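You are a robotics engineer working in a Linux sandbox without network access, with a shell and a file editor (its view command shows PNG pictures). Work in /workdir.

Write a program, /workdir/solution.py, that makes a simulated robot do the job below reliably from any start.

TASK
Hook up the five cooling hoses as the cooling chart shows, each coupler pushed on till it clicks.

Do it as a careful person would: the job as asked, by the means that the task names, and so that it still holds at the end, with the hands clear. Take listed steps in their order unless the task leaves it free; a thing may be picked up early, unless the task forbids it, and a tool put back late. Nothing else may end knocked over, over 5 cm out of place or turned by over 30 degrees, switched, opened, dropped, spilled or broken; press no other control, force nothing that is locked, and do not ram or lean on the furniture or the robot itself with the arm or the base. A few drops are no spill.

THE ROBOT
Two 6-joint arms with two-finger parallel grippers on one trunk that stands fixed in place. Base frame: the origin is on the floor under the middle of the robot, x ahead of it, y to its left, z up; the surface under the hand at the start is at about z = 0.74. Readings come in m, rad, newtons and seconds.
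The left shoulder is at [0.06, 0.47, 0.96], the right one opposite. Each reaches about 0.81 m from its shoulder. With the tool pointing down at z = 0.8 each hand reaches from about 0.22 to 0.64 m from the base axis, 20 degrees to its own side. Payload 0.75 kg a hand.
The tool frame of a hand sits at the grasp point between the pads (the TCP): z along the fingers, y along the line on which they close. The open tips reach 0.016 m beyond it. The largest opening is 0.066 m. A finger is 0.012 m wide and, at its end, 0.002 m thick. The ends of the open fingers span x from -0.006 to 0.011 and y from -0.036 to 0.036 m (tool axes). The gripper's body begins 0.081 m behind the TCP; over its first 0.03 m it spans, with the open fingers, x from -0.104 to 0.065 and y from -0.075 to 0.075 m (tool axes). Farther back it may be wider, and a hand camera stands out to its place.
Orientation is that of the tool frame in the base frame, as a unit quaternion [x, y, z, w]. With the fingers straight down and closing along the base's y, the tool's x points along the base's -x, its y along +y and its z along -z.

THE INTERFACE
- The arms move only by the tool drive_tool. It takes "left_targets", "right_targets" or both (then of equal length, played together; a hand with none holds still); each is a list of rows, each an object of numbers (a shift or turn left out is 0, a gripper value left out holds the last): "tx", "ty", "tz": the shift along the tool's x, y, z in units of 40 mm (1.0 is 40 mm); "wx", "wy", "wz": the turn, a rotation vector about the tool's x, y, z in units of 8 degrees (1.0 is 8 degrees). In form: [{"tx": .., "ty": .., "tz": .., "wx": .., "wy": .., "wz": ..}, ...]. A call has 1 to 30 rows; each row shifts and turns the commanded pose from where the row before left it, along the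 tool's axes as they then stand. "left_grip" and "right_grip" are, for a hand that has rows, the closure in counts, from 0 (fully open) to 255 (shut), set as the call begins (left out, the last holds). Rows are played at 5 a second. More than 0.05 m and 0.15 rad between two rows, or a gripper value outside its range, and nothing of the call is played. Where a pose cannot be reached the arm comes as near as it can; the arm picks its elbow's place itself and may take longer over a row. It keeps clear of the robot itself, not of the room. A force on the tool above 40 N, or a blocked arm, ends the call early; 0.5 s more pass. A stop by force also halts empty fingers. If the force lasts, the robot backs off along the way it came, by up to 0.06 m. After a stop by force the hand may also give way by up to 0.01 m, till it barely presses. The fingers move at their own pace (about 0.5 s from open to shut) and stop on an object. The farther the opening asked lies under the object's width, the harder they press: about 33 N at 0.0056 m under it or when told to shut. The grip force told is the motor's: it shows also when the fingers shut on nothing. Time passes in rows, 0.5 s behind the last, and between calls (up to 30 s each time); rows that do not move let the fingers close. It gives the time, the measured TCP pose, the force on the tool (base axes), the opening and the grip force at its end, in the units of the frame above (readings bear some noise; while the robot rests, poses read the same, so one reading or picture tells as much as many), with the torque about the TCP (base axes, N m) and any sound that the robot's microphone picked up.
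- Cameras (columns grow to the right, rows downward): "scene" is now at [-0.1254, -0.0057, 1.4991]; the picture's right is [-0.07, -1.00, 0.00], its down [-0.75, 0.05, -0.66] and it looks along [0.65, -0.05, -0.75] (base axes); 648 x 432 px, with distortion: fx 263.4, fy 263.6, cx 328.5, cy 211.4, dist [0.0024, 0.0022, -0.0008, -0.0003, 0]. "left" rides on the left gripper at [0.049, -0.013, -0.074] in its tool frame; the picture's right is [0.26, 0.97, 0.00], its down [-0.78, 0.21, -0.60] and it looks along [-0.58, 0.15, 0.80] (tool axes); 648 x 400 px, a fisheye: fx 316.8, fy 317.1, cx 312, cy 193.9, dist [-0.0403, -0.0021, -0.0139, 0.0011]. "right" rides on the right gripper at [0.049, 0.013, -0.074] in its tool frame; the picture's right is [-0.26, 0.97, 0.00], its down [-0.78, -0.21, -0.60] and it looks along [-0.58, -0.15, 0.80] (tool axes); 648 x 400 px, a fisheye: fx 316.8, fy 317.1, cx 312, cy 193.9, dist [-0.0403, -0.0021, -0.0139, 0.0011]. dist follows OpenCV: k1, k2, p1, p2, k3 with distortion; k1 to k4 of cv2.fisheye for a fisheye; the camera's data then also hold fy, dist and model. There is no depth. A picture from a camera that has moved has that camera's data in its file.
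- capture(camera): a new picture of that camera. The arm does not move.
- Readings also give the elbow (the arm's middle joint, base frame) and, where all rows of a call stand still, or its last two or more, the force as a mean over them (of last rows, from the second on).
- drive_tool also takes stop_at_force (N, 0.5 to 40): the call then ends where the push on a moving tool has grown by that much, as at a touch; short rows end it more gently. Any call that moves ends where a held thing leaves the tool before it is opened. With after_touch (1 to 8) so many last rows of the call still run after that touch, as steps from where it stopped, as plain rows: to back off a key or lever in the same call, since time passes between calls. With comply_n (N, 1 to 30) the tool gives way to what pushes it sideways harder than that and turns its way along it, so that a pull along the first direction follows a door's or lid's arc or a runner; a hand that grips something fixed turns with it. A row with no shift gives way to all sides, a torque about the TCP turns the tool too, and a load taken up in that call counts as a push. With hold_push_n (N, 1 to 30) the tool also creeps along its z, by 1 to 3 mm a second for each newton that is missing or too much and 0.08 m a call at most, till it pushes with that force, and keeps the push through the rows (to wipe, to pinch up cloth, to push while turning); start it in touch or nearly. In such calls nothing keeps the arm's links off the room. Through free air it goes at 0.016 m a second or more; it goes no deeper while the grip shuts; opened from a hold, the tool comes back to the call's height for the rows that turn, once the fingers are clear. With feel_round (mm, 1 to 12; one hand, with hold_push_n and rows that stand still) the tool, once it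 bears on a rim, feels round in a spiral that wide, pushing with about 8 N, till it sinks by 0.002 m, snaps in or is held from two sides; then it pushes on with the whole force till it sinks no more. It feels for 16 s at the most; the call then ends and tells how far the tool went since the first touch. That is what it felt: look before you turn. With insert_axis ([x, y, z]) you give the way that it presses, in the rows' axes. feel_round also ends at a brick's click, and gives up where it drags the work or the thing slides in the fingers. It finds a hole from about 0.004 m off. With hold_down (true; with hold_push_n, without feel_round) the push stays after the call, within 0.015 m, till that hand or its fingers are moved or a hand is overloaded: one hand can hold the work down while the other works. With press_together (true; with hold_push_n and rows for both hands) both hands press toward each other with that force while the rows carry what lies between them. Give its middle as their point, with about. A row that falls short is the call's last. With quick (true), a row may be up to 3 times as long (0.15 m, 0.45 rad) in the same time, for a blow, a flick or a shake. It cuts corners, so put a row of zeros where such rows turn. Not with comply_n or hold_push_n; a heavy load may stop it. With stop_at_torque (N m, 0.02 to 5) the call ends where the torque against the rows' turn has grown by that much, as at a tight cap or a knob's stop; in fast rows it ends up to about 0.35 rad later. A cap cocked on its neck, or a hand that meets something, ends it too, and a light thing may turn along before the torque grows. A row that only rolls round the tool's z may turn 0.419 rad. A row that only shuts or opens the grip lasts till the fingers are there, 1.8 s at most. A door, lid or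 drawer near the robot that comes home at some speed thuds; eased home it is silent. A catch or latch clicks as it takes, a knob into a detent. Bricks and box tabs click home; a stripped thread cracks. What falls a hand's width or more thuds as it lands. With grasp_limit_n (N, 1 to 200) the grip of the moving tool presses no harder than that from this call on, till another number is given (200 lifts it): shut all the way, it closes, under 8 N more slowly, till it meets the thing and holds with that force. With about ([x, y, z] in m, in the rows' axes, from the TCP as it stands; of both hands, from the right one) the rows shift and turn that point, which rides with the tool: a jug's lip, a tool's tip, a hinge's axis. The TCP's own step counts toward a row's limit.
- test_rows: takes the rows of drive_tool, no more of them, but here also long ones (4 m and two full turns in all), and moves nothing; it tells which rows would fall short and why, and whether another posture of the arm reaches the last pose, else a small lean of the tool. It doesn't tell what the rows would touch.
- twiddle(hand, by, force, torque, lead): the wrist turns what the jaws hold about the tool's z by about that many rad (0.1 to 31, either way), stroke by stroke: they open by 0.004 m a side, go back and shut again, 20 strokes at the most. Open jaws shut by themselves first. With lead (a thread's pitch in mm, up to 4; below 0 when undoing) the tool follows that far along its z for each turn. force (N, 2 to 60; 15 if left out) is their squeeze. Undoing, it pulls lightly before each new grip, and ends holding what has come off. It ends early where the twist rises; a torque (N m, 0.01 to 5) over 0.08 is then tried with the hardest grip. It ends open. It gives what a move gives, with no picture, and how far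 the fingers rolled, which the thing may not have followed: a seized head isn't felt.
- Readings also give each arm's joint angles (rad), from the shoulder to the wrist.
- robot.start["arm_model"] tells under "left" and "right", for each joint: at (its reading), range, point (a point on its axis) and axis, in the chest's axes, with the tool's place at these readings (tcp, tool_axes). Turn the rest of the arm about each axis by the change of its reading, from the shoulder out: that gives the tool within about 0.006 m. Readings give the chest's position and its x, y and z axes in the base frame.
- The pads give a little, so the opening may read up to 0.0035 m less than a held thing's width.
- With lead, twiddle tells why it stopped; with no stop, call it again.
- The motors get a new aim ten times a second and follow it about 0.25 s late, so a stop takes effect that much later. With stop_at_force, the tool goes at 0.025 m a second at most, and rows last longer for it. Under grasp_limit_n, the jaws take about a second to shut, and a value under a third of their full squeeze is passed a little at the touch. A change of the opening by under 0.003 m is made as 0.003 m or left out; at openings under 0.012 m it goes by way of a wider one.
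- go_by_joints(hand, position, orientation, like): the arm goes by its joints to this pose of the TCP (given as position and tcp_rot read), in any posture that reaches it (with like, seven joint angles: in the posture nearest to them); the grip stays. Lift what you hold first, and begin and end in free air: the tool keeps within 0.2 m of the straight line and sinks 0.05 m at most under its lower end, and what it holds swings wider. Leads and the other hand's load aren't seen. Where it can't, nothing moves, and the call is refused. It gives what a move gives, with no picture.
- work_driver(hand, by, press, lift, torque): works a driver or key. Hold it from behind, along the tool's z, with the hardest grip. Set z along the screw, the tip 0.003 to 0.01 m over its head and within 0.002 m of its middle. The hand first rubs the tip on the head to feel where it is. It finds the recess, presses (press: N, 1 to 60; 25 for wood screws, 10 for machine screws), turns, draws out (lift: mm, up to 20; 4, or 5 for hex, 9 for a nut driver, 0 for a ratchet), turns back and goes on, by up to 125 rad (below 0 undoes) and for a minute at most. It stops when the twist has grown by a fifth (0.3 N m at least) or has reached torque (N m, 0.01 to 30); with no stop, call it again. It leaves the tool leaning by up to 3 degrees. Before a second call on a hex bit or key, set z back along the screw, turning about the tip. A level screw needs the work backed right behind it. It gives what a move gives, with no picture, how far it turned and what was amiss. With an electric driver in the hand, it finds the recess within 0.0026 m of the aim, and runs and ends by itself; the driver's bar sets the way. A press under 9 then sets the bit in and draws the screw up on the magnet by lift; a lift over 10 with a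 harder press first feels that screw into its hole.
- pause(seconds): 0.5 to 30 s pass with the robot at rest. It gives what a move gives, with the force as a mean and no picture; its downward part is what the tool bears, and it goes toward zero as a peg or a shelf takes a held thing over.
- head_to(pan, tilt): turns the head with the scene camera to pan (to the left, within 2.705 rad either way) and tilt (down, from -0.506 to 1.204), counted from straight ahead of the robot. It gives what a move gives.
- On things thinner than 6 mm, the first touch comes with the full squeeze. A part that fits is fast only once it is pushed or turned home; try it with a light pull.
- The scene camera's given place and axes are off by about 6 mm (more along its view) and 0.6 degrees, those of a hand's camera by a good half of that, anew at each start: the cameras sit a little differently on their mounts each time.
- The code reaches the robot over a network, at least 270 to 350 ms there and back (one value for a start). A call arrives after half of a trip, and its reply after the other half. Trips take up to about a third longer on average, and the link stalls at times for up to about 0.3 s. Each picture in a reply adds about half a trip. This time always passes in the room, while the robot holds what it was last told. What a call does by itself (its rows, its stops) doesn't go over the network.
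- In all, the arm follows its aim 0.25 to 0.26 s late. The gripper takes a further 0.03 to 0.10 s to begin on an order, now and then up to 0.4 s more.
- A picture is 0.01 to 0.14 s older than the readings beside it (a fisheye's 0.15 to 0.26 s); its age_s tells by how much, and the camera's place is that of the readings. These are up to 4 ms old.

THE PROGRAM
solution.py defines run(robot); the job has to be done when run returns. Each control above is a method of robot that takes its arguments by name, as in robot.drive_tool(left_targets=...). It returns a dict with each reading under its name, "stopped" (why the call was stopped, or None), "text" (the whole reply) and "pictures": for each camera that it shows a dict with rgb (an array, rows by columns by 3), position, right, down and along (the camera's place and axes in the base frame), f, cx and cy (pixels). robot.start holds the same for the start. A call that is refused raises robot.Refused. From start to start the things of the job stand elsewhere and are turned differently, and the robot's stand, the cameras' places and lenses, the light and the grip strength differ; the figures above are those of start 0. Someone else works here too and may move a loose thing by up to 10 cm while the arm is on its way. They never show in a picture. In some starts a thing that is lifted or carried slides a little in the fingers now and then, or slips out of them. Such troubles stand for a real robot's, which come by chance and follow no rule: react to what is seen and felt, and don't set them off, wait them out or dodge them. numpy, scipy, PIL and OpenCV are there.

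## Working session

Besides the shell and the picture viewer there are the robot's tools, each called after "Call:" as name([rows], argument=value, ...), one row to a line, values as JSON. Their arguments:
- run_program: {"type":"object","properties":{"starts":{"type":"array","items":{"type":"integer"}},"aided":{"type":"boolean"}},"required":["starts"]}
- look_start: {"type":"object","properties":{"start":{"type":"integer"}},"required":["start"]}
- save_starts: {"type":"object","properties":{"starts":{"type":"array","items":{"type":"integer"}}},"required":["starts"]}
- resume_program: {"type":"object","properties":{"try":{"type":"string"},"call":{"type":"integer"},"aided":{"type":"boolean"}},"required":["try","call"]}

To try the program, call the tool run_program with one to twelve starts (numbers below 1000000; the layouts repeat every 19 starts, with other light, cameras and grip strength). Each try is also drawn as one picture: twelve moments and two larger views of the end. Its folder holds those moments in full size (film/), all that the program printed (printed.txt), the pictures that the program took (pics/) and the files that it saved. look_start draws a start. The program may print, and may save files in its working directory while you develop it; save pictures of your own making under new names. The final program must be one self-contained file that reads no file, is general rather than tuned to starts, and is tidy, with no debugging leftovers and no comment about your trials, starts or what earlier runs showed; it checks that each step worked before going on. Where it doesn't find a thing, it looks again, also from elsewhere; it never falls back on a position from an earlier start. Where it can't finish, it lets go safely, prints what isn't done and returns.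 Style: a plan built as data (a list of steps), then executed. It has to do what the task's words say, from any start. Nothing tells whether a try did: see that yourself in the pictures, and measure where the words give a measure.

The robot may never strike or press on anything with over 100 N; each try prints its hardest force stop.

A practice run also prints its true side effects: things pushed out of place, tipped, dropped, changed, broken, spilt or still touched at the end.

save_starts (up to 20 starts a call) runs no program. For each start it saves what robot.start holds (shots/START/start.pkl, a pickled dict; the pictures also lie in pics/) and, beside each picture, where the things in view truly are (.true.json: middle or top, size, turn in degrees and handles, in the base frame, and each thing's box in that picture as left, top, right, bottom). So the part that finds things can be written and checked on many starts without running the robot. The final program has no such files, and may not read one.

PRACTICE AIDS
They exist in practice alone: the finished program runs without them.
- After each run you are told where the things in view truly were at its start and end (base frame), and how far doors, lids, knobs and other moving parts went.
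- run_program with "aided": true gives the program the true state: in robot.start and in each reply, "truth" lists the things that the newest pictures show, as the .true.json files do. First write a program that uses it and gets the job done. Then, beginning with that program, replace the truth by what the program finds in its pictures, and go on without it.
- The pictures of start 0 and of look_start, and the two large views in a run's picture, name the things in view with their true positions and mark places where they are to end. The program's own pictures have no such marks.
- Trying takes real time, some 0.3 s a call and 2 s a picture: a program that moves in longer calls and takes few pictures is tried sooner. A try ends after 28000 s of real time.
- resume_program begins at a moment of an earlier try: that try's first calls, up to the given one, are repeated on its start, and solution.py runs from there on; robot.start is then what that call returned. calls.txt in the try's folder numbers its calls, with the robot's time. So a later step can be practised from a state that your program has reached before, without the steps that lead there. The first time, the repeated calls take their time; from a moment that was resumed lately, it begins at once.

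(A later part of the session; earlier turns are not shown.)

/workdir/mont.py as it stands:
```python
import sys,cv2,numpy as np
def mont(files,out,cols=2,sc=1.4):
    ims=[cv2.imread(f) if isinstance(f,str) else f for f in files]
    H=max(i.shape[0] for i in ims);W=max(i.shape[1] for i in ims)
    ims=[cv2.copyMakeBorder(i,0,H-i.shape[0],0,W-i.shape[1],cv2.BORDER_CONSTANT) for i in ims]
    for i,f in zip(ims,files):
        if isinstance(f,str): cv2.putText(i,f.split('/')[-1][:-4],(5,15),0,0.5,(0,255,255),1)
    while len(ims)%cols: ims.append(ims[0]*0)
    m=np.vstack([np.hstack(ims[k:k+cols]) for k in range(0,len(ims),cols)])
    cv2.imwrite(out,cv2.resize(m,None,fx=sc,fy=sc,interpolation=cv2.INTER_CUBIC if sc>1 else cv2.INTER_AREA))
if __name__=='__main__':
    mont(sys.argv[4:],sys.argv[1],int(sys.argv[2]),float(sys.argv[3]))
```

Call:
run_program(starts=[38,39,41,42,44,46,48,49,50,51,52,53], aided=true)

```text
start 38: the program ran to its end; ended at 814 s after 453 calls; force stops 1, the hardest at 40 N; side effects: none; picture: runs/027_start38/film.png
truly, at the start (base frame, m): blue hose middle [0.302, 0.374, 0.746]; blue hose coupler middle [0.389, 0.465, 0.75], turned -69.0 degrees; blue hose coupler middle [0.428, 0.364, 0.75], turned -69.0 degrees; blue hose middle [0.334, 0.041, 0.746]; blue hose coupler middle [0.395, 0.153, 0.75], turned -58.0 degrees; blue hose coupler middle [0.47, 0.044, 0.75], turned -66.0 degrees; black hose middle [0.383, -0.28, 0.746]; black hose coupler middle [0.453, -0.175, 0.75], turned -59.0 degrees; black hose coupler middle [0.509, -0.267, 0.75], turned -59.0 degrees; red hose middle [0.313, 0.184, 0.746]; red hose coupler middle [0.37, 0.297, 0.75], turned -53.0 degrees; red hose coupler middle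 [0.437, 0.212, 0.75], turned -54.0 degrees; red hose middle [0.296, -0.068, 0.751]; red hose coupler middle [0.367, 0.015, 0.751], turned 158.0 degrees; red hose coupler middle [0.393, -0.048, 0.75], turned 83.0 degrees
truly, at the end (base frame, m): blue hose middle [0.426, 0.249, 0.77]; blue hose coupler middle [0.525, 0.375, 0.785], turned -88.0 degrees; blue hose coupler middle [0.525, 0.126, 0.785], turned -91.0 degrees; blue hose middle [0.412, 0.276, 0.774]; blue hose coupler middle [0.525, 0.325, 0.786], turned -90.0 degrees; blue hose coupler middle [0.526, 0.225, 0.786], turned -91.0 degrees; black hose middle [0.416, 0.1, 0.764]; black hose coupler middle [0.526, 0.175, 0.785], turned -90.0 degrees; black hose coupler middle [0.526, 0.025, 0.785], turned -90.0 degrees; red hose middle [0.425, -0.05, 0.779]; red hose coupler middle [0.526, 0.075, 0.785], turned -89.0 degrees; red hose coupler middle [0.526, -0.175, 0.785], turned -90.0 degrees; red hose middle [0.413, -0.074, 0.77]; red hose coupler middle [0.526, -0.125, 0.785], turned 90.0 degrees; red hose coupler middle [0.526, -0.025, 0.785], turned 90.0 degrees
All five hoses are hooked up as the chart shows.

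start 39: the program ran to its end; ended at 826 s after 454 calls; force stops 0; side effects: none; picture: runs/027_start39/film.png
truly, at the start (base frame, m): blue hose middle [0.298, 0.319, 0.746]; blue hose coupler middle [0.393, 0.402, 0.75], turned -74.0 degrees; blue hose coupler middle [0.422, 0.298, 0.75], turned -74.0 degrees; blue hose middle [0.32, 0.047, 0.749]; blue hose coupler middle [0.435, 0.029, 0.75], turned -121.0 degrees; blue hose coupler middle [0.418, -0.015, 0.75], turned -99.0 degrees; black hose middle [0.343, -0.357, 0.746]; black hose coupler middle [0.461, -0.309, 0.75], turned -93.0 degrees; black hose coupler middle [0.454, -0.417, 0.75], turned -93.0 degrees; red hose middle [0.291, 0.137, 0.748]; red hose coupler middle [0.396, 0.215, 0.75], turned -73.0 degrees; red hose coupler middle [0.404, 0.121, 0.752], turned -68.0 degrees; red hose middle [0.295, -0.203, 0.746]; red hose coupler middle [0.392, -0.122, 0.75], turned -75.0 degrees; red hose coupler middle [0.419, -0.226, 0.75], turned -75.0 degrees
truly, at the end (base frame, m): blue hose middle [0.375, 0.148, 0.773]; blue hose coupler middle [0.476, 0.274, 0.785], turned -88.0 degrees; blue hose coupler middle [0.476, 0.025, 0.785], turned -91.0 degrees; blue hose middle [0.361, 0.178, 0.777]; blue hose coupler middle [0.476, 0.225, 0.786], turned -90.0 degrees; blue hose coupler middle [0.476, 0.125, 0.786], turned -91.0 degrees; black hose middle [0.364, -0.002, 0.773]; black hose coupler middle [0.476, 0.075, 0.785], turned -90.0 degrees; black hose coupler middle [0.476, -0.075, 0.786], turned -89.0 degrees; red hose middle [0.376, -0.149, 0.776]; red hose coupler middle [0.476, -0.275, 0.785], turned 89.0 degrees; red hose coupler middle [0.476, -0.025, 0.785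], turned 91.0 degrees; red hose middle [0.364, -0.175, 0.765]; red hose coupler middle [0.476, -0.125, 0.785], turned -89.0 degrees; red hose coupler middle [0.475, -0.225, 0.786], turned -89.0 degrees
All five hoses are hooked up as the chart shows.

start 41: the program ran to its end; ended at 780 s after 444 calls; force stops 1, the hardest at 40 N; side effects: none; picture: runs/027_start41/film.png
truly, at the start (base frame, m): blue hose middle [0.273, 0.392, 0.746]; blue hose coupler middle [0.398, 0.378, 0.75], turned -122.0 degrees; blue hose coupler middle [0.341, 0.286, 0.75], turned -122.0 degrees; blue hose middle [0.329, -0.01, 0.746]; blue hose coupler middle [0.422, 0.06, 0.75], turned -85.0 degrees; blue hose coupler middle [0.461, -0.051, 0.75], turned -88.0 degrees; black hose middle [0.329, -0.363, 0.746]; black hose coupler middle [0.448, -0.32, 0.75], turned -95.0 degrees; black hose coupler middle [0.438, -0.427, 0.75], turned -95.0 degrees; red hose middle [0.259, 0.203, 0.746]; red hose coupler middle [0.385, 0.211, 0.75], turned -112.0 degrees; red hose coupler middle [0.345, 0.111, 0.75], turned -112.0 degrees; red hose middle [0.322, -0.013, 0.752]; red hose coupler middle [0.454, 0.002, 0.75], turned -107.0 degrees; red hose coupler middle [0.407, -0.1, 0.75], turned -107.0 degrees
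truly, at the end (base frame, m): blue hose middle [0.362, 0.177, 0.775]; blue hose coupler middle [0.475, 0.225, 0.786], turned -90.0 degrees; blue hose coupler middle [0.475, 0.125, 0.786], turned -92.0 degrees; blue hose middle [0.376, 0.149, 0.772]; blue hose coupler middle [0.476, 0.275, 0.785], turned -89.0 degrees; blue hose coupler middle [0.476, 0.025, 0.785], turned -91.0 degrees; black hose middle [0.366, 0.0, 0.765]; black hose coupler middle [0.475, 0.075, 0.785], turned -90.0 degrees; black hose coupler middle [0.476, -0.075, 0.785], turned -90.0 degrees; red hose middle [0.375, -0.15, 0.776]; red hose coupler middle [0.476, -0.025, 0.786], turned -90.0 degrees; red hose coupler middle [0.475, -0.275, 0.786], turned -91.0 degrees; red hose middle [0.363, -0.175, 0.767]; red hose coupler middle [0.476, -0.125, 0.786], turned -90.0 degrees; red hose coupler middle [0.476, -0.225, 0.785], turned -90.0 degrees
All five hoses are hooked up as the chart shows.

start 42: the program ran to its end; ended at 848 s after 464 calls; force stops 0; side effects: none; picture: runs/027_start42/film.png
truly, at the start (base frame, m): blue hose middle [0.307, 0.284, 0.746]; blue hose coupler middle [0.385, 0.383, 0.75], turned -63.0 degrees; blue hose coupler middle [0.434, 0.287, 0.75], turned -63.0 degrees; blue hose middle [0.293, -0.093, 0.749]; blue hose coupler middle [0.403, -0.033, 0.75], turned -86.0 degrees; blue hose coupler middle [0.411, -0.14, 0.75], turned -87.0 degrees; black hose middle [0.333, -0.359, 0.746]; black hose coupler middle [0.437, -0.287, 0.75], turned -81.0 degrees; black hose coupler middle [0.454, -0.394, 0.75], turned -81.0 degrees; red hose middle [0.304, 0.089, 0.746]; red hose coupler middle [0.389, 0.183, 0.75], turned -67.0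 degrees; red hose coupler middle [0.431, 0.083, 0.75], turned -67.0 degrees; red hose middle [0.307, -0.165, 0.746]; red hose coupler middle [0.409, -0.09, 0.75], turned -79.0 degrees; red hose coupler middle [0.429, -0.196, 0.75], turned -79.0 degrees
truly, at the end (base frame, m): blue hose middle [0.376, 0.15, 0.771]; blue hose coupler middle [0.476, 0.275, 0.785], turned -89.0 degrees; blue hose coupler middle [0.476, 0.025, 0.785], turned -91.0 degrees; blue hose middle [0.362, 0.177, 0.774]; blue hose coupler middle [0.476, 0.225, 0.785], turned -90.0 degrees; blue hose coupler middle [0.476, 0.125, 0.786], turned -91.0 degrees; black hose middle [0.366, 0.001, 0.764]; black hose coupler middle [0.476, 0.075, 0.785], turned -91.0 degrees; black hose coupler middle [0.476, -0.075, 0.785], turned -90.0 degrees; red hose middle [0.375, -0.149, 0.772]; red hose coupler middle [0.476, -0.025, 0.785], turned -89.0 degrees; red hose coupler middle [0.475, -0.275, 0.785], turned -91.0 degrees; red hose middle [0.362, -0.178, 0.776]; red hose coupler middle [0.476, -0.125, 0.786], turned -89.0 degrees; red hose coupler middle [0.475, -0.225, 0.786], turned -90.0 degrees
All five hoses are hooked up as the chart shows.

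start 44: the program ran to its end; ended at 797 s after 456 calls; force stops 0; side effects: none; picture: runs/027_start44/film.png
truly, at the start (base frame, m): blue hose middle [0.263, 0.192, 0.749]; blue hose coupler middle [0.375, 0.247, 0.75], turned -87.0 degrees; blue hose coupler middle [0.38, 0.154, 0.751], turned -84.0 degrees; blue hose middle [0.357, -0.083, 0.75]; blue hose coupler middle [0.447, 0.001, 0.75], turned -75.0 degrees; blue hose coupler middle [0.486, -0.1, 0.75], turned -74.0 degrees; black hose middle [0.365, -0.392, 0.746]; black hose coupler middle [0.458, -0.305, 0.75], turned -72.0 degrees; black hose coupler middle [0.491, -0.408, 0.75], turned -72.0 degrees; red hose middle [0.359, 0.175, 0.746]; red hose coupler middle [0.483, 0.204, 0.75], turned -102.0 degrees; red hose coupler middle [0.459, 0.099, 0.75], turned -100.0 degrees; red hose middle [0.368, -0.093, 0.746]; red hose coupler middle [0.494, -0.046, 0.75], turned -91.0 degrees; red hose coupler middle [0.468, -0.16, 0.75], turned -93.0 degrees
truly, at the end (base frame, m): blue hose middle [0.425, 0.099, 0.773]; blue hose coupler middle [0.525, 0.225, 0.785], turned -88.0 degrees; blue hose coupler middle [0.526, -0.025, 0.785], turned -91.0 degrees; blue hose middle [0.412, 0.126, 0.776]; blue hose coupler middle [0.525, 0.175, 0.786], turned -90.0 degrees; blue hose coupler middle [0.526, 0.075, 0.785], turned -90.0 degrees; black hose middle [0.415, -0.051, 0.765]; black hose coupler middle [0.526, 0.025, 0.785], turned -90.0 degrees; black hose coupler middle [0.525, -0.125, 0.785], turned -89.0 degrees; red hose middle [0.425, -0.2, 0.776]; red hose coupler middle [0.526, -0.075, 0.786], turned -89.0 degrees; red hose coupler middle [0.526, -0.325, 0.785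], turned -90.0 degrees; red hose middle [0.413, -0.225, 0.767]; red hose coupler middle [0.526, -0.175, 0.785], turned -90.0 degrees; red hose coupler middle [0.525, -0.275, 0.786], turned -90.0 degrees
All five hoses are hooked up as the chart shows.

start 46: the program ran to its end; ended at 936 s after 503 calls; force stops 0; side effects: none; picture: runs/027_start46/film.png
truly, at the start (base frame, m): blue hose middle [0.4, 0.4, 0.746]; blue hose coupler middle [0.515, 0.453, 0.75], turned -91.0 degrees; blue hose coupler middle [0.514, 0.345, 0.75], turned -91.0 degrees; blue hose middle [0.398, 0.052, 0.746]; blue hose coupler middle [0.51, 0.112, 0.75], turned -87.0 degrees; blue hose coupler middle [0.515, 0.004, 0.75], turned -87.0 degrees; black hose middle [0.38, -0.164, 0.746]; black hose coupler middle [0.498, -0.112, 0.75], turned -90.0 degrees; black hose coupler middle [0.491, -0.219, 0.75], turned -91.0 degrees; red hose middle [0.377, 0.232, 0.746]; red hose coupler middle [0.49, 0.288, 0.75], turned -89.0 degrees; red hose coupler middle [0.492, 0.18, 0.75], turned -89.0 degrees; red hose middle [0.372, -0.151, 0.749]; red hose coupler middle [0.453, -0.061, 0.75], turned -69.0 degrees; red hose coupler middle [0.503, -0.155, 0.75], turned -70.0 degrees
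truly, at the end (base frame, m): blue hose middle [0.426, 0.2, 0.771]; blue hose coupler middle [0.526, 0.325, 0.785], turned -89.0 degrees; blue hose coupler middle [0.526, 0.076, 0.785], turned -91.0 degrees; blue hose middle [0.412, 0.226, 0.774]; blue hose coupler middle [0.525, 0.275, 0.786], turned -90.0 degrees; blue hose coupler middle [0.526, 0.175, 0.785], turned -90.0 degrees; black hose middle [0.416, 0.05, 0.765]; black hose coupler middle [0.526, 0.125, 0.785], turned -91.0 degrees; black hose coupler middle [0.526, -0.025, 0.785], turned -90.0 degrees; red hose middle [0.412, -0.128, 0.777]; red hose coupler middle [0.526, -0.075, 0.786], turned -90.0 degrees; red hose coupler middle [0.526, -0.175, 0.786], turned -89.0 degrees; red hose middle [0.425, -0.1, 0.774]; red hose coupler middle [0.526, -0.224, 0.785], turned 89.0 degrees; red hose coupler middle [0.525, 0.025, 0.785], turned 91.0 degrees
All five hoses are hooked up as the chart shows.

start 48: the program ran to its end; ended at 994 s after 536 calls; force stops 0; side effects: none; picture: runs/027_start48/film.png
truly, at the start (base frame, m): blue hose middle [0.347, 0.234, 0.746]; blue hose coupler middle [0.452, 0.305, 0.75], turned -81.0 degrees; blue hose coupler middle [0.468, 0.198, 0.75], turned -81.0 degrees; blue hose middle [0.399, 0.044, 0.746]; blue hose coupler middle [0.514, 0.097, 0.75], turned -91.0 degrees; blue hose coupler middle [0.512, -0.012, 0.75], turned -91.0 degrees; black hose middle [0.443, -0.319, 0.746]; black hose coupler middle [0.565, -0.289, 0.75], turned -102.0 degrees; black hose coupler middle [0.544, -0.395, 0.75], turned -101.0 degrees; red hose middle [0.273, 0.096, 0.749]; red hose coupler middle [0.369, 0.166, 0.75], turned -83.0 degrees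; red hose coupler middle [0.401, 0.069, 0.751], turned -80.0 degrees; red hose middle [0.378, -0.124, 0.746]; red hose coupler middle [0.494, -0.075, 0.75], turned -92.0 degrees; red hose coupler middle [0.49, -0.183, 0.75], turned -92.0 degrees
truly, at the end (base frame, m): blue hose middle [0.426, 0.2, 0.771]; blue hose coupler middle [0.526, 0.325, 0.785], turned -88.0 degrees; blue hose coupler middle [0.525, 0.076, 0.785], turned -91.0 degrees; blue hose middle [0.412, 0.227, 0.775]; blue hose coupler middle [0.525, 0.275, 0.786], turned -90.0 degrees; blue hose coupler middle [0.525, 0.175, 0.786], turned -91.0 degrees; black hose middle [0.416, 0.051, 0.765]; black hose coupler middle [0.525, 0.125, 0.785], turned -90.0 degrees; black hose coupler middle [0.526, -0.025, 0.785], turned -90.0 degrees; red hose middle [0.412, -0.127, 0.776]; red hose coupler middle [0.525, -0.075, 0.786], turned -90.0 degrees; red hose coupler middle [0.525, -0.175, 0.786], turned -90.0 degrees; red hose middle [0.425, -0.099, 0.773]; red hose coupler middle [0.525, 0.025, 0.785], turned -89.0 degrees; red hose coupler middle [0.525, -0.224, 0.785], turned -92.0 degrees
All five hoses are hooked up as the chart shows.

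start 49: the program ran to its end; ended at 904 s after 494 calls; force stops 2, the hardest at 40 N; side effects: none; picture: runs/027_start49/film.png
truly, at the start (base frame, m): blue hose middle [0.326, 0.356, 0.746]; blue hose coupler middle [0.425, 0.434, 0.75], turned -77.0 degrees; blue hose coupler middle [0.449, 0.329, 0.75], turned -77.0 degrees; blue hose middle [0.339, 0.056, 0.746]; blue hose coupler middle [0.456, 0.103, 0.75], turned -93.0 degrees; blue hose coupler middle [0.45, -0.004, 0.75], turned -93.0 degrees; black hose middle [0.349, -0.322, 0.746]; black hose coupler middle [0.439, -0.233, 0.75], turned -71.0 degrees; black hose coupler middle [0.474, -0.336, 0.75], turned -71.0 degrees; red hose middle [0.36, 0.184, 0.746]; red hose coupler middle [0.466, 0.253, 0.75], turned -82.0 degrees; red hose coupler middle [0.481, 0.147, 0.75], turned -82.0 degrees; red hose middle [0.305, -0.073, 0.746]; red hose coupler middle [0.43, -0.054, 0.75], turned -106.0 degrees; red hose coupler middle [0.4, -0.157, 0.75], turned -106.0 degrees
truly, at the end (base frame, m): blue hose middle [0.426, 0.199, 0.771]; blue hose coupler middle [0.525, 0.325, 0.785], turned -88.0 degrees; blue hose coupler middle [0.526, 0.075, 0.785], turned -91.0 degrees; blue hose middle [0.412, 0.226, 0.775]; blue hose coupler middle [0.525, 0.275, 0.786], turned -90.0 degrees; blue hose coupler middle [0.525, 0.175, 0.786], turned -91.0 degrees; black hose middle [0.416, 0.048, 0.765]; black hose coupler middle [0.525, 0.125, 0.785], turned -90.0 degrees; black hose coupler middle [0.526, -0.025, 0.785], turned -89.0 degrees; red hose middle [0.412, -0.129, 0.776]; red hose coupler middle [0.525, -0.075, 0.786], turned -89.0 degrees; red hose coupler middle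 [0.526, -0.175, 0.785], turned -90.0 degrees; red hose middle [0.425, -0.1, 0.773]; red hose coupler middle [0.525, 0.024, 0.786], turned -89.0 degrees; red hose coupler middle [0.526, -0.225, 0.785], turned -91.0 degrees
All five hoses are hooked up as the chart shows.

start 50: the program ran to its end; ended at 811 s after 456 calls; force stops 0; side effects: none; picture: runs/027_start50/film.png
truly, at the start (base frame, m): blue hose middle [0.445, 0.33, 0.746]; blue hose coupler middle [0.57, 0.31, 0.75], turned -124.0 degrees; blue hose coupler middle [0.509, 0.221, 0.75], turned -124.0 degrees; blue hose middle [0.374, -0.103, 0.75]; blue hose coupler middle [0.495, -0.1, 0.75], turned -109.0 degrees; blue hose coupler middle [0.459, -0.202, 0.75], turned -109.0 degrees; black hose middle [0.268, -0.361, 0.746]; black hose coupler middle [0.384, -0.312, 0.75], turned -92.0 degrees; black hose coupler middle [0.38, -0.42, 0.75], turned -92.0 degrees; red hose middle [0.382, 0.024, 0.746]; red hose coupler middle [0.501, 0.065, 0.75], turned -96.0 degrees; red hose coupler middle [0.489, -0.042, 0.75], turned -96.0 degrees; red hose middle [0.255, -0.081, 0.745]; red hose coupler middle [0.38, -0.063, 0.75], turned -107.0 degrees; red hose coupler middle [0.348, -0.166, 0.75], turned -107.0 degrees
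truly, at the end (base frame, m): blue hose middle [0.427, 0.098, 0.767]; blue hose coupler middle [0.526, 0.225, 0.785], turned -89.0 degrees; blue hose coupler middle [0.526, -0.025, 0.785], turned -91.0 degrees; blue hose middle [0.413, 0.138, 0.772]; blue hose coupler middle [0.526, 0.175, 0.785], turned -90.0 degrees; blue hose coupler middle [0.526, 0.075, 0.785], turned -90.0 degrees; black hose middle [0.415, -0.049, 0.769]; black hose coupler middle [0.526, 0.025, 0.785], turned -89.0 degrees; black hose coupler middle [0.526, -0.125, 0.785], turned -89.0 degrees; red hose middle [0.425, -0.2, 0.776]; red hose coupler middle [0.526, -0.075, 0.785], turned -90.0 degrees; red hose coupler middle [0.526, -0.325, 0.785], turned -90.0 degrees; red hose middle [0.414, -0.225, 0.765]; red hose coupler middle [0.526, -0.175, 0.785], turned -90.0 degrees; red hose coupler middle [0.526, -0.275, 0.785], turned -90.0 degrees
All five hoses are hooked up as the chart shows.

start 51: the program ran to its end; ended at 923 s after 523 calls; force stops 1, the hardest at 40 N; side effects: none; picture: runs/027_start51/film.png
truly, at the start (base frame, m): blue hose middle [0.292, 0.438, 0.746]; blue hose coupler middle [0.418, 0.451, 0.75], turned -110.0 degrees; blue hose coupler middle [0.381, 0.349, 0.75], turned -110.0 degrees; blue hose middle [0.311, 0.11, 0.746]; blue hose coupler middle [0.431, 0.149, 0.75], turned -97.0 degrees; blue hose coupler middle [0.417, 0.042, 0.75], turned -97.0 degrees; black hose middle [0.389, -0.214, 0.751]; black hose coupler middle [0.508, -0.234, 0.751], turned -123.0 degrees; black hose coupler middle [0.474, -0.296, 0.75], turned -109.0 degrees; red hose middle [0.27, 0.181, 0.749]; red hose coupler middle [0.391, 0.2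, 0.75], turned -106.0 degrees; red hose coupler middle [0.372, 0.109, 0.75], turned -101.0 degrees; red hose middle [0.382, -0.147, 0.746]; red hose coupler middle [0.457, -0.044, 0.75], turned -62.0 degrees; red hose coupler middle [0.507, -0.14, 0.75], turned -62.0 degrees
truly, at the end (base frame, m): blue hose middle [0.425, 0.25, 0.776]; blue hose coupler middle [0.525, 0.375, 0.786], turned -89.0 degrees; blue hose coupler middle [0.526, 0.125, 0.785], turned -90.0 degrees; blue hose middle [0.413, 0.275, 0.766]; blue hose coupler middle [0.526, 0.325, 0.785], turned -90.0 degrees; blue hose coupler middle [0.526, 0.225, 0.785], turned -90.0 degrees; black hose middle [0.416, 0.1, 0.764]; black hose coupler middle [0.526, 0.175, 0.785], turned -90.0 degrees; black hose coupler middle [0.526, 0.025, 0.785], turned -90.0 degrees; red hose middle [0.425, -0.049, 0.77]; red hose coupler middle [0.526, 0.074, 0.785], turned -88.0 degrees; red hose coupler middle [0.525, -0.174, 0.784], turned -93.0 degrees; red hose middle [0.412, -0.074, 0.773]; red hose coupler middle [0.525, -0.025, 0.786], turned -90.0 degrees; red hose coupler middle [0.526, -0.125, 0.785], turned -90.0 degrees
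All five hoses are hooked up as the chart shows.

start 52: the program ran to its end; ended at 993 s after 523 calls; force stops 0; side effects: none; picture: runs/027_start52/film.png
truly, at the start (base frame, m): blue hose middle [0.373, 0.421, 0.746]; blue hose coupler middle [0.5, 0.418, 0.75], turned -117.0 degrees; blue hose coupler middle [0.451, 0.322, 0.75], turned -117.0 degrees; blue hose middle [0.356, 0.048, 0.746]; blue hose coupler middle [0.469, 0.105, 0.75], turned -89.0 degrees; blue hose coupler middle [0.472, -0.004, 0.75], turned -89.0 degrees; black hose middle [0.367, -0.308, 0.746]; black hose coupler middle [0.468, -0.233, 0.75], turned -79.0 degrees; black hose coupler middle [0.489, -0.339, 0.75], turned -79.0 degrees; red hose middle [0.332, 0.205, 0.746]; red hose coupler middle [0.44, 0.27, 0.75], turned -84.0 degrees; red hose coupler middle [0.451, 0.163, 0.75], turned -84.0 degrees; red hose middle [0.365, -0.114, 0.746]; red hose coupler middle [0.485, -0.075, 0.75], turned -98.0 degrees; red hose coupler middle [0.471, -0.182, 0.75], turned -98.0 degrees
truly, at the end (base frame, m): blue hose middle [0.426, 0.199, 0.77]; blue hose coupler middle [0.525, 0.324, 0.785], turned -88.0 degrees; blue hose coupler middle [0.526, 0.075, 0.785], turned -92.0 degrees; blue hose middle [0.412, 0.228, 0.774]; blue hose coupler middle [0.526, 0.275, 0.785], turned -90.0 degrees; blue hose coupler middle [0.526, 0.175, 0.786], turned -91.0 degrees; black hose middle [0.416, 0.051, 0.764]; black hose coupler middle [0.526, 0.125, 0.785], turned -90.0 degrees; black hose coupler middle [0.525, -0.025, 0.785], turned -91.0 degrees; red hose middle [0.412, -0.128, 0.776]; red hose coupler middle [0.526, -0.075, 0.785], turned -90.0 degrees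; red hose coupler middle [0.526, -0.175, 0.785], turned -89.0 degrees; red hose middle [0.425, -0.099, 0.773]; red hose coupler middle [0.526, 0.025, 0.785], turned -89.0 degrees; red hose coupler middle [0.525, -0.224, 0.785], turned -92.0 degrees
All five hoses are hooked up as the chart shows.

start 53: the program ran to its end; ended at 841 s after 467 calls; force stops 0; side effects: none; picture: runs/027_start53/film.png
truly, at the start (base frame, m): blue hose middle [0.344, 0.247, 0.746]; blue hose coupler middle [0.456, 0.306, 0.75], turned -88.0 degrees; blue hose coupler middle [0.46, 0.198, 0.75], turned -88.0 degrees; blue hose middle [0.315, -0.129, 0.746]; blue hose coupler middle [0.409, -0.045, 0.75], turned -74.0 degrees; blue hose coupler middle [0.44, -0.149, 0.75], turned -74.0 degrees; black hose middle [0.299, -0.293, 0.746]; black hose coupler middle [0.414, -0.242, 0.75], turned -91.0 degrees; black hose coupler middle [0.412, -0.35, 0.75], turned -91.0 degrees; red hose middle [0.379, 0.04, 0.746]; red hose coupler middle [0.499, 0.08, 0.75], turned -97.0 degrees; red hose coupler middle [0.486, -0.027, 0.75], turned -97.0 degrees; red hose middle [0.385, -0.292, 0.777]; red hose coupler middle [0.502, -0.26, 0.75], turned -104.0 degrees; red hose coupler middle [0.476, -0.365, 0.75], turned -103.0 degrees
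truly, at the end (base frame, m): blue hose middle [0.413, 0.077, 0.77]; blue hose coupler middle [0.526, 0.125, 0.785], turned -91.0 degrees; blue hose coupler middle [0.526, 0.025, 0.785], turned -91.0 degrees; blue hose middle [0.427, 0.05, 0.766]; blue hose coupler middle [0.526, 0.175, 0.785], turned -89.0 degrees; blue hose coupler middle [0.526, -0.075, 0.785], turned -91.0 degrees; black hose middle [0.414, -0.099, 0.772]; black hose coupler middle [0.526, -0.025, 0.785], turned -90.0 degrees; black hose coupler middle [0.526, -0.175, 0.785], turned -90.0 degrees; red hose middle [0.411, -0.274, 0.781]; red hose coupler middle [0.526, -0.225, 0.785], turned -89.0 degrees; red hose coupler middle [0.525, -0.325, 0.786], turned -90.0 degrees; red hose middle [0.431, -0.26, 0.779]; red hose coupler middle [0.526, -0.125, 0.785], turned -89.0 degrees; red hose coupler middle [0.526, -0.375, 0.785], turned -90.0 degrees
All five hoses are hooked up as the chart shows.
```

```bash
cd /workdir; for d in runs/027_start*; do echo "== $d $(grep -c MOVE $d/dbg.txt) moves"; grep -E "PRINT|STOPPED|pushed F|OVER|HEARD" $d/dbg.txt | grep -v "All five" | grep -v "HEARD snap" | cut -c1-170; done
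```

```text
== runs/027_start38 12 moves
[254 480s p38] STOPPED stopped in row 3 (left hand): the force on the tool passed its limit at 40 N (the readings are from after the stop); the commanded pose is now the 
[254 480s p38]     press OVER 22 [-30.9, -0.1, 1.0] [1.1, -0.0, -1.0] [-0.5, 0.8, -0.3] 0.0109 [0. 0.]
== runs/027_start39 13 moves
[126 242s p21] HEARD thud
[126 242s p21] PRINT pick: the fingers didn't close on the ferrule
== runs/027_start41 12 moves
[398 712s p56] STOPPED stopped in row 3 (left hand): the force on the tool passed its limit at 40 N (the readings are from after the stop); the commanded pose is now the 
[398 712s p56]     press OVER 22 [-26.1, -0.1, 1.7] [0.3, 0.0, -0.7] [-0.3, 0.3, 0.6] 0.011 [-0.  0.]
== runs/027_start42 13 moves
== runs/027_start44 13 moves
[83 170s p15] PRINT pick: the coupler looks different from near by
== runs/027_start46 15 moves
[74 168s p14] STOPPED stopped in row 1 (right hand): the held thing left the tool; the commanded pose is now the measured one
[74 168s p14] HEARD thud
[74 168s p14] PRINT lift: the coupler slipped or caught on something
== runs/027_start48 16 moves
== runs/027_start49 14 moves
[178 374s p27] STOPPED stopped in row 3 (left hand): the force on the tool passed its limit at 40 N (the readings are from after the stop); the commanded pose is now the 
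[178 374s p27]     press OVER 22 [-26.1, -0.1, -0.6] [0.8, -0.3, -0.6] [2.5, -1.3, 0.9] 0.0109 [0. 0.]
[220 450s p32] STOPPED stopped in row 3 (left hand): the force on the tool passed its limit at 40 N (the readings are from after the stop); the commanded pose is now the 
[220 450s p32]     press OVER 22 [-26.4, 0.7, 1.9] [1.1, -0.3, -0.8] [-3.4, 4.7, -0.4] 0.0109 [0. 0.]
== runs/027_start50 13 moves
[299 546s p44] STOPPED stopped in row 5 (right hand): the held thing left the tool; the commanded pose is now the measured one
[299 546s p44] PRINT pick: the coupler slipped or caught on something
== runs/027_start51 15 moves
[325 597s p47] PRINT let_down: the left hand was held up
[362 662s p57] PRINT plug: the coupler doesn't go onto port 4
[477 856s p72] STOPPED stopped in row 3 (right hand): the force on the tool passed its limit at 40 N (the readings are from after the stop); the commanded pose is now the
[477 856s p72]     press OVER 20 [-26.8, -0.3, -0.0] [-0.6, -0.5, 0.6] [3.1, 1.4, 0.4] 0.0109 [-0.  0.]
== runs/027_start52 16 moves
[139 324s p23] HEARD thud
== runs/027_start53 13 moves
[209 387s p32] PRINT plug: the hose in the hand has another colour
```

View /workdir/runs/027_start51/film.png

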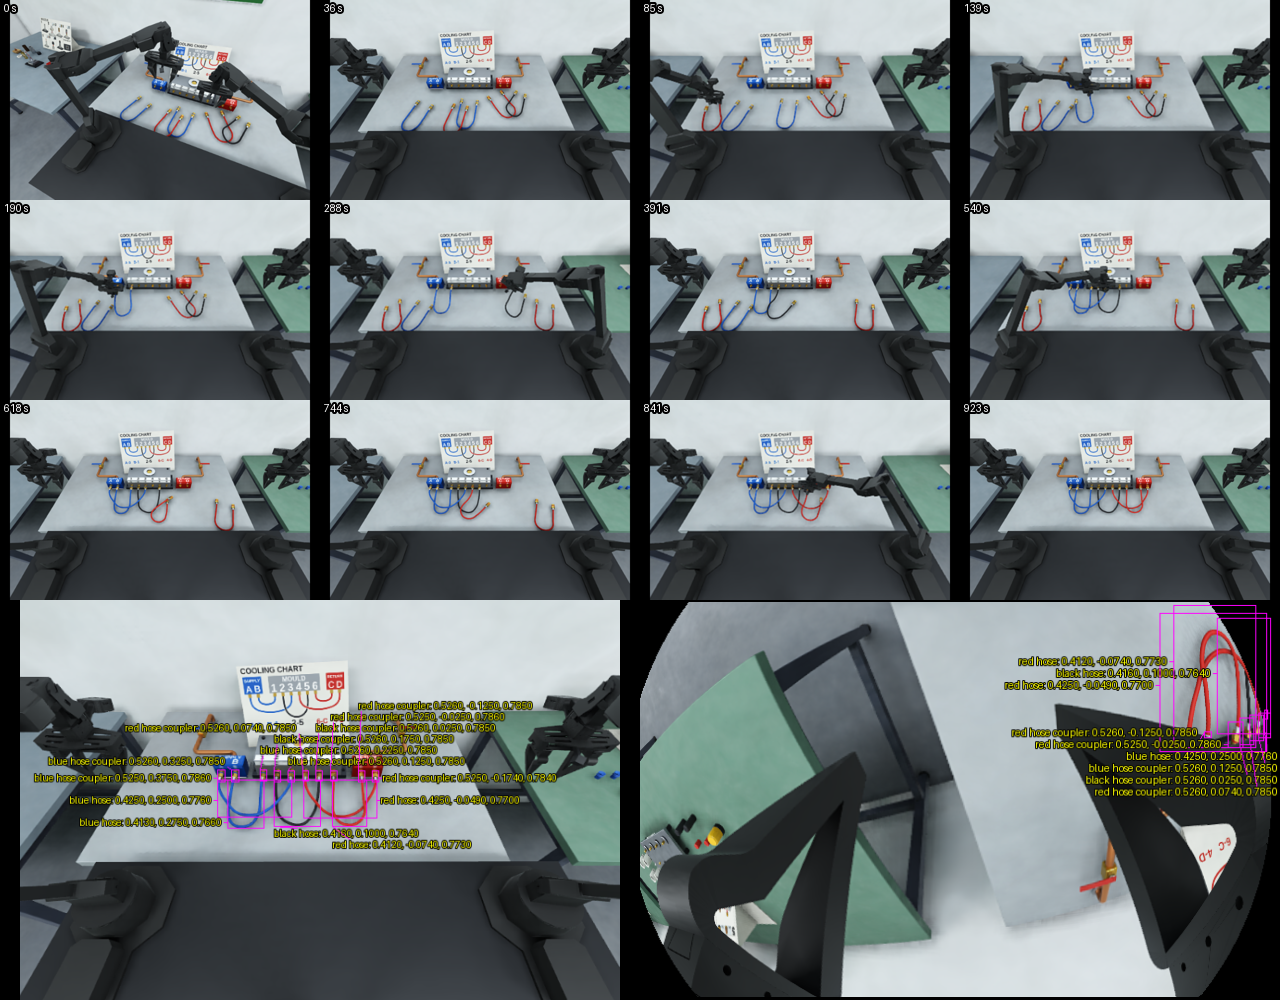

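```bash
cd /workdir && f(){ awk -v a=$2 -v b=$3 '{n=substr($1,2)+0} n>=a&&n<=b' runs/027_start$1/dbg.txt | cut -c1-210; echo ------; }; f 39 115 134; f 52 128 144; f 53 192 216
```

```text
[115 222s p18]     move [0.0, -0.9, -0.2] [-0.1, 0.2, -0.1] 0.0279 [1.3, -0.1, 0.7]
[116 223s p18]     grip 0 0.066
[117 225s p18]     move [0.7, 0.9, 1.6] [0.0, -0.0, 0.1] 0.066 [1.3, -0.1, 0.7]
[119 227s p19] survey r['6','C'] b[(346,431,-29),(424,543,-14)] b[(430,297,14),(400,401,14)] r[(384,163,105),(416,169,59)] k[(464,-419,0),(472,-313,-7)]
[119 227s p19] MOVE 1 21.1 left pick:(384,163,105),20 lift: let_down:(390,118,18) put_down:(430,13,0)
[120 235s p19]     move [-2.7, 0.0, 0.0] [0.1, 0.1, -0.1] 0.0348 [0.0, 0.0, 0.0]
[121 235s p20]   fit r[382.6, 161.2, 748.6] yaw117.4 rise7.7 roll-1.4 s0.64
[121 235s p20]   fit r[382.6, 161.2, 748.6] yaw117.2 rise7.9 roll-1.7 s0.64
[122 237s p20]     move [-0.8, 0.2, -1.5] [0.0, 0.5, 0.1] 0.0279 [0.4, -0.1, 0.7]
[123 237s p21]   fit r[382.5, 162.9, 747.1] yaw117.7 rise8.9 roll2.8 s0.67
[124 240s p21]     move [0.7, -2.3, 6.7] [-0.1, -0.7, -0.5] 0.0219 [-0.1, 1.5, -4.0]
[125 241s p21]     move [4.3, -6.8, 13.1] [-1.1, -1.8, -0.6] 0.0219 [-0.1, 1.5, -4.0]
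[126 242s p21] HEARD thud
[126 242s p21]     grip 255 0.0075
[126 242s p21] TROUBLE in pick the fingers didn't close on the ferrule
[126 242s p21] PRINT pick: the fingers didn't close on the ferrule
[126 242s p21]   release
[127 245s p21]     grip 148 0.0274
[128 246s p21]     move [-1.2, 4.2, -7.9] [0.5, 0.5, 0.1] 0.0274 [-0.1, 1.5, -4.0]
[129 248s p21]     grip 0 0.066
[130 250s p21]     move [-0.5, 4.6, -7.8] [0.7, 0.3, 0.2] 0.066 [-0.1, 1.5, -4.0]
[133 255s p22] survey r['6','C'] b[(346,431,-29),(424,543,-14)] b[(430,297,14),(400,401,14)] r[(370,153,142),(390,175,97)] k[(464,-419,0),(472,-313,-7)]
[133 255s p22] MOVE 1 22.6 left pick:(390,175,97),15 lift: let_down:(390,-2,-17) put_down:(430,103,0)
[134 263s p22]     move [-0.2, 0.7, -0.8] [-0.0, 0.1, -0.3] 0.035 [0.0, 0.0, 0.0]
------
[130 299s p21] survey b[(430,597,-14),(376,509,-14)] b[(460,323,-22),(508,419,-22)] r[(380,-413,14),(434,-503,14)] r[(434,-285,7),(380,-177,22)] k[(444,-25,37),(472,-61,59)]
[130 299s p21] MOVE 5 22.6 right pick:(444,-25,37),25 lift: let_down:(396,-67,-17) put_down:(436,38,0)
[131 310s p21]     move [0.1, -0.8, 0.6] [-0.2, -0.3, 0.0] 0.0348 [0.0, 0.0, 0.0]
[132 310s p22]   fit k[449.4, -24.0, 751.3] yaw36.9 rise-0.0 roll-5.1 s0.88
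[132 310s p22]   fit k[448.3, -24.6, 752.2] yaw36.8 rise-0.6 roll-4.5 s0.91
[133 312s p22]     move [-0.4, -1.6, 0.4] [0.1, -0.1, 0.2] 0.0278 [0.2, 0.8, -0.2]
[134 312s p23]   fit k[448.2, -25.6, 753.2] yaw36.6 rise-0.4 roll-4.9 s0.84
[135 314s p23]     move [-0.8, 1.5, -0.8] [0.0, 0.0, 0.4] 0.0218 [0.8, -0.2, 0.4]
[136 315s p23]     move [-1.1, -0.7, -0.8] [0.1, 0.1, 0.2] 0.0218 [0.8, -0.2, 0.4]
[137 317s p23]     grip 255 0.0108
[138 319s p23]     move [-1.1, -0.3, -1.2] [-0.2, 0.6, 0.1] 0.0108 [0.8, -0.2, 0.4]
[138 319s p23] picked gap 0.0108
[138 319s p23]   lift
[139 324s p23] HEARD thud
[139 324s p23]     move [-0.1, -0.6, -0.5] [-0.2, -0.0, 0.2] 0.0108 [0.8, -0.2, 0.4]
[139 324s p23]   let_down
[140 326s p23]     move [0.5, -1.6, 4.0] [0.3, -0.3, 0.1] 0.0108 [0.8, -0.2, 0.4]
[142 334s p23]     move [-1.7, -1.3, -1.9] [-0.1, 0.2, 0.1] 0.0108 [0.8, -0.2, 0.4]
[142 334s p23]   put_down
[143 335s p23]     move [-0.7, -1.4, -2.5] [-0.1, 0.3, -0.1] 0.0108 [1.3, 0.8, 2.2]
[144 337s p23]     move [2.4, 0.1, 0.8] [-0.0, -0.1, -0.1] 0.0108 [1.3, 0.8, 2.2]
------
[192 344s p28]     grip 0 0.066
[193 346s p28]     move [1.1, -1.8, 3.6] [-0.2, 0.0, -0.0] 0.066 [1.3, -0.0, 1.0]
[195 348s p29] survey b['A','3'] b['B','1'] r[(388,-569,14),(438,-667,7)] r[(506,-263,-14),(478,-367,-7)] k[(414,-351,0),None]
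[195 348s p29] MOVE 1 11.7 right pick:(414,-351,0),15 lift: let_down:(416,-97,13) plug:5
[196 354s p29]     move [-1.7, 0.5, -0.1] [-0.1, 0.3, 0.3] 0.0351 [0.0, 0.0, 0.0]
[197 354s p30]   fit k[406.2, -349.8, 747.0] yaw-2.0 rise-0.1 roll-1.2 s0.86
[197 354s p30]   fit k[407.0, -349.9, 746.2] yaw-1.9 rise0.3 roll-0.3 s0.88
[198 356s p30]     move [-3.0, -0.7, -2.0] [-0.2, 0.4, 0.2] 0.0281 [1.5, 0.3, 1.0]
[199 356s p31]   fit k[407.0, -351.8, 745.9] yaw-2.1 rise0.7 roll56.4 s0.84
[200 358s p31]     move [0.5, -0.9, 1.0] [-0.0, 0.2, 0.0] 0.0221 [1.2, 1.0, 0.3]
[201 360s p31]     move [0.4, 0.3, 1.3] [0.0, 0.1, 0.1] 0.0221 [1.2, 1.0, 0.3]
[202 366s p31]     grip 255 0.0138
[203 368s p31]     move [-0.5, 1.5, 0.3] [-0.1, 0.5, 0.2] 0.0135 [1.2, 1.0, 0.3]
[203 368s p31] picked gap 0.0135
[203 368s p31]   lift
[204 373s p31]     move [0.2, 1.3, -1.7] [0.1, 0.6, -0.2] 0.0135 [1.2, 1.0, 0.3]
[204 373s p31]   let_down
[205 378s p31]     move [0.1, 1.8, -3.2] [-0.2, 0.8, -0.0] 0.0135 [1.2, 1.0, 0.3]
[207 386s p31]     move [-1.5, 0.7, 0.5] [-0.3, 0.3, 0.6] 0.0135 [1.2, 1.0, 0.3]
[207 386s p31] PLUG 5 right [0. 0.] lever 0.294
[208 387s p31]     move [-1.5, 0.7, 0.5] [-0.3, 0.3, 0.6] 0.0135 [1.9, 0.6, 0.1]
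[209 387s p32]   fit k[20.0, 0.1, -9.4] yaw0.1 rise4.6 roll-6.5 s0.21
[209 387s p32] TROUBLE in plug the hose in the hand has another colour
[209 387s p32] PRINT plug: the hose in the hand has another colour
[209 387s p32]   release
[210 389s p32]     grip 255 0.0135
[211 391s p32]     move [-2.3, 2.8, 0.1] [-0.4, 0.3, 0.4] 0.0135 [1.9, 0.6, 0.1]
[212 393s p32]     grip 148 0.0276
[213 394s p32]     move [1.7, 2.5, -0.5] [-0.1, 0.3, 0.1] 0.0276 [1.9, 0.6, 0.1]
[214 396s p32]     grip 0 0.0655
[215 397s p32]     move [0.8, 1.6, -0.2] [0.3, -0.0, 0.0] 0.0655 [1.9, 0.6, 0.1]
------
```

```bash
cd /workdir && f(){ awk -v a=$2 -v b=$3 '{n=substr($1,2)+0} n>=a&&n<=b' runs/027_start$1/dbg.txt | cut -c1-210; echo ------; }; f 51 310 372
```

```text
[310 560s p44]     move [1.0, -3.0, 2.8] [-0.0, 0.2, 0.1] 0.0281 [0.6, -2.6, 3.1]
[311 561s p44]     grip 0 0.066
[312 563s p44]     move [0.7, -3.0, 3.1] [-0.0, 0.1, -0.0] 0.066 [0.6, -2.6, 3.1]
[314 565s p45] survey b['A','3'] b['B','1'] k['2','5'] r[(380,635,7),(438,567,22)] r[(392,-475,-14),(438,-377,-14)]
[314 565s p45] MOVE 3 4.3 left pick:(380,635,7),15 lift: let_down:(426,-32,-17) plug:4
[315 571s p45]     move [-0.1, -0.4, -0.8] [-0.1, 0.3, 0.0] 0.035 [0.0, 0.0, 0.0]
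[316 571s p46]   fit r[381.5, 627.0, 748.7] yaw8.8 rise4.2 roll-2.1 s0.87
[316 571s p46]   fit r[381.0, 626.9, 749.1] yaw8.8 rise3.9 roll-1.3 s0.88
[317 573s p46]     move [-1.4, -0.2, -0.2] [-0.3, 0.3, -0.1] 0.0281 [0.7, 0.1, 0.1]
[318 573s p47]   fit r[378.2, 628.6, 748.8] yaw8.9 rise3.9 roll1.6 s0.76
[319 575s p47]     move [-0.1, 1.1, -0.4] [0.1, 0.3, 0.2] 0.0219 [0.8, -0.7, 0.4]
[320 576s p47]     move [-0.8, -0.9, -0.7] [-0.3, 0.3, 0.2] 0.0219 [0.8, -0.7, 0.4]
[321 578s p47]     grip 255 0.0111
[322 580s p47]     move [-0.1, -1.2, 0.0] [-0.1, 0.2, -0.3] 0.0109 [0.8, -0.7, 0.4]
[322 580s p47] picked gap 0.0109
[322 580s p47]   lift
[323 586s p47]     move [-0.9, -0.4, 1.2] [0.0, 0.2, -0.2] 0.0109 [0.8, -0.7, 0.4]
[323 586s p47]   let_down
[325 597s p47] TROUBLE in move the left hand was held up
[325 597s p47] TROUBLE in let_down the left hand was held up
[325 597s p47] PRINT let_down: the left hand was held up
[325 597s p47]   release
[326 598s p47]     grip 255 0.0109
[328 607s p47]     move [0.4, 1.0, 1.6] [0.5, 0.3, 0.3] 0.0109 [0.8, -0.7, 0.4]
[329 609s p47]     grip 148 0.0281
[330 610s p47]     move [2.1, 1.8, -0.8] [0.4, 0.0, 0.2] 0.0279 [0.8, -0.7, 0.4]
[331 612s p47]     grip 0 0.066
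[332 613s p47]     move [1.2, -1.1, 0.4] [-0.1, -0.1, 0.3] 0.066 [0.8, -0.7, 0.4]
[335 618s p48] survey b['A','3'] b['B','1'] k['2','5'] r[(392,-475,-14),(438,-377,-14)] r[(470,-61,-52),(440,-33,0)]
[335 618s p48] MOVE 3 10.3 left pick:(470,-61,-52),20 lift: let_down:(426,-32,-17) plug:4
[336 625s p48]     move [0.4, 1.7, -0.0] [-0.2, -0.0, -0.2] 0.0348 [0.0, 0.0, 0.0]
[337 625s p49]   fit r[466.1, -59.8, 754.8] yaw-48.6 rise-11.2 roll10.1 s0.91
[337 625s p49]   fit r[465.9, -59.5, 755.1] yaw-48.5 rise-11.1 roll9.7 s0.88
[338 627s p49]     move [-1.5, 1.6, 0.0] [0.5, 0.3, -0.3] 0.0279 [0.8, -0.8, -0.0]
[339 627s p50]   fit r[464.2, -57.6, 756.4] yaw-48.3 rise-12.5 roll12.0 s0.90
[340 628s p50]     move [-0.0, 0.7, -0.1] [0.0, -0.2, -0.2] 0.0219 [0.8, -1.3, 0.1]
[341 630s p50]     move [1.3, -3.4, 3.9] [-0.5, -0.5, -0.2] 0.0219 [0.8, -1.3, 0.1]
[342 631s p50]     grip 255 0.0111
[343 633s p50]     move [-1.1, -1.8, -0.1] [0.1, -0.0, -0.3] 0.0111 [0.8, -1.3, 0.1]
[343 633s p50] picked gap 0.0111
[343 633s p50]   lift
[344 638s p50]     move [-0.1, 0.4, 2.5] [-0.1, 0.1, 0.1] 0.0111 [0.8, -1.3, 0.1]
[344 638s p50]   let_down
[345 640s p50]     move [0.4, -1.5, -0.7] [0.1, -0.2, -0.2] 0.0111 [0.8, -1.3, 0.1]
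[348 650s p50]     move [0.4, 1.1, -1.2] [0.2, 0.3, -0.1] 0.0111 [0.8, -1.3, 0.1]
[348 650s p50] PLUG 4 left [ 0. -0.] lever 0.402
[349 651s p50]     move [0.3, 1.0, -1.7] [0.2, 0.5, 0.0] 0.0111 [0.6, -1.7, 0.9]
[350 651s p51]   fit r[15.9, -0.1, -20.4] yaw0.0 rise-20.3 roll53.7 s0.31
[350 651s p51]   rig [-1.6, -2.4, 2.6] [-0.5, -0.3, -0.0] 0.7
[351 654s p51]     move [0.8, 1.1, -0.4] [0.0, 0.2, -0.1] 0.0111 [0.2, -2.3, 1.1]
[352 654s p52]   fit r[17.7, 0.1, -15.1] yaw-0.4 rise-6.4 roll31.1 s0.33
[353 656s p52]     move [-0.2, -0.5, -0.9] [0.6, -0.0, -0.4] 0.0111 [0.3, -2.0, 1.6]
[354 656s p53]   fit r[17.4, 0.1, -15.2] yaw-0.3 rise-7.2 roll-2.1 s0.35
[355 657s p53]     move [-0.4, -2.2, 1.6] [0.3, 0.1, -0.6] 0.0111 [0.5, -1.0, 0.8]
[356 657s p54]   fit r[17.5, 0.2, -16.6] yaw-0.2 rise-9.8 roll27.5 s0.32
[357 659s p54]     move [0.7, 0.8, 0.6] [0.1, -0.1, -0.3] 0.0111 [0.2, -1.3, 0.5]
[358 659s p55]   fit r[17.6, 0.2, -16.1] yaw-0.5 rise-8.4 roll23.0 s0.28
[359 661s p55]     move [-1.4, 1.9, -0.5] [0.4, 0.2, 0.1] 0.0111 [0.9, -2.3, 0.8]
[360 661s p56]   fit r[17.5, 0.1, -15.2] yaw-0.4 rise-7.2 roll29.3 s0.30
[361 662s p56]     move [-0.2, -0.2, -1.2] [0.3, 0.3, 0.0] 0.0111 [1.0, -2.2, 1.4]
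[362 662s p57]   fit r[15.0, 0.1, -20.6] yaw-0.1 rise-19.5 roll57.9 s0.43
[362 662s p57] TROUBLE in plug the coupler doesn't go onto port 4
[362 662s p57] PRINT plug: the coupler doesn't go onto port 4
[362 662s p57]   release
[363 664s p57]     grip 255 0.0111
[364 666s p57]     move [1.3, 0.2, -2.3] [0.3, 0.1, -0.0] 0.0111 [1.0, -2.2, 1.4]
[365 667s p57]     grip 148 0.0281
[366 669s p57]     move [1.0, -0.7, 1.4] [-0.1, 0.1, 0.0] 0.0281 [1.0, -2.2, 1.4]
[367 670s p57]     grip 0 0.066
[368 672s p57]     move [-0.4, -2.4, 1.1] [0.2, 0.1, -0.2] 0.066 [1.0, -2.2, 1.4]
[371 676s p58] survey b['A','3'] b['B','1'] k['2','5'] r[(392,-475,-14),(438,-377,-14)] r[(474,65,-14),(402,-29,-22)]
[371 676s p58] MOVE 3 4.5 left pick:(474,65,-14),20 lift: let_down:(426,-32,-17) plug:4
[372 682s p58]     move [-3.4, -0.9, -1.2] [0.4, 0.2, -0.5] 0.035 [0.0, 0.0, 0.0]
------
```

```bash
cd /workdir && python3 mont.py v/m.png 2 0.6 runs/027_start53/d031_c.jpg runs/027_start53/d032_c.jpg runs/027_start51/d051_c.jpg runs/027_start51/d057_c.jpg runs/027_start39/d021_c.jpg runs/027_start52/d023_c.jpg; sed -n 322,329p runs/027_start51/calls.txt | cut -c1-400
```

```text
322 580.1 s drive_tool
323 585.5 s drive_tool
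324 592.5 s drive_tool
325 596.9 s drive_tool
326 598.1 s drive_tool
327 605.0 s drive_tool
328 607.4 s drive_tool
329 608.7 s drive_tool
```

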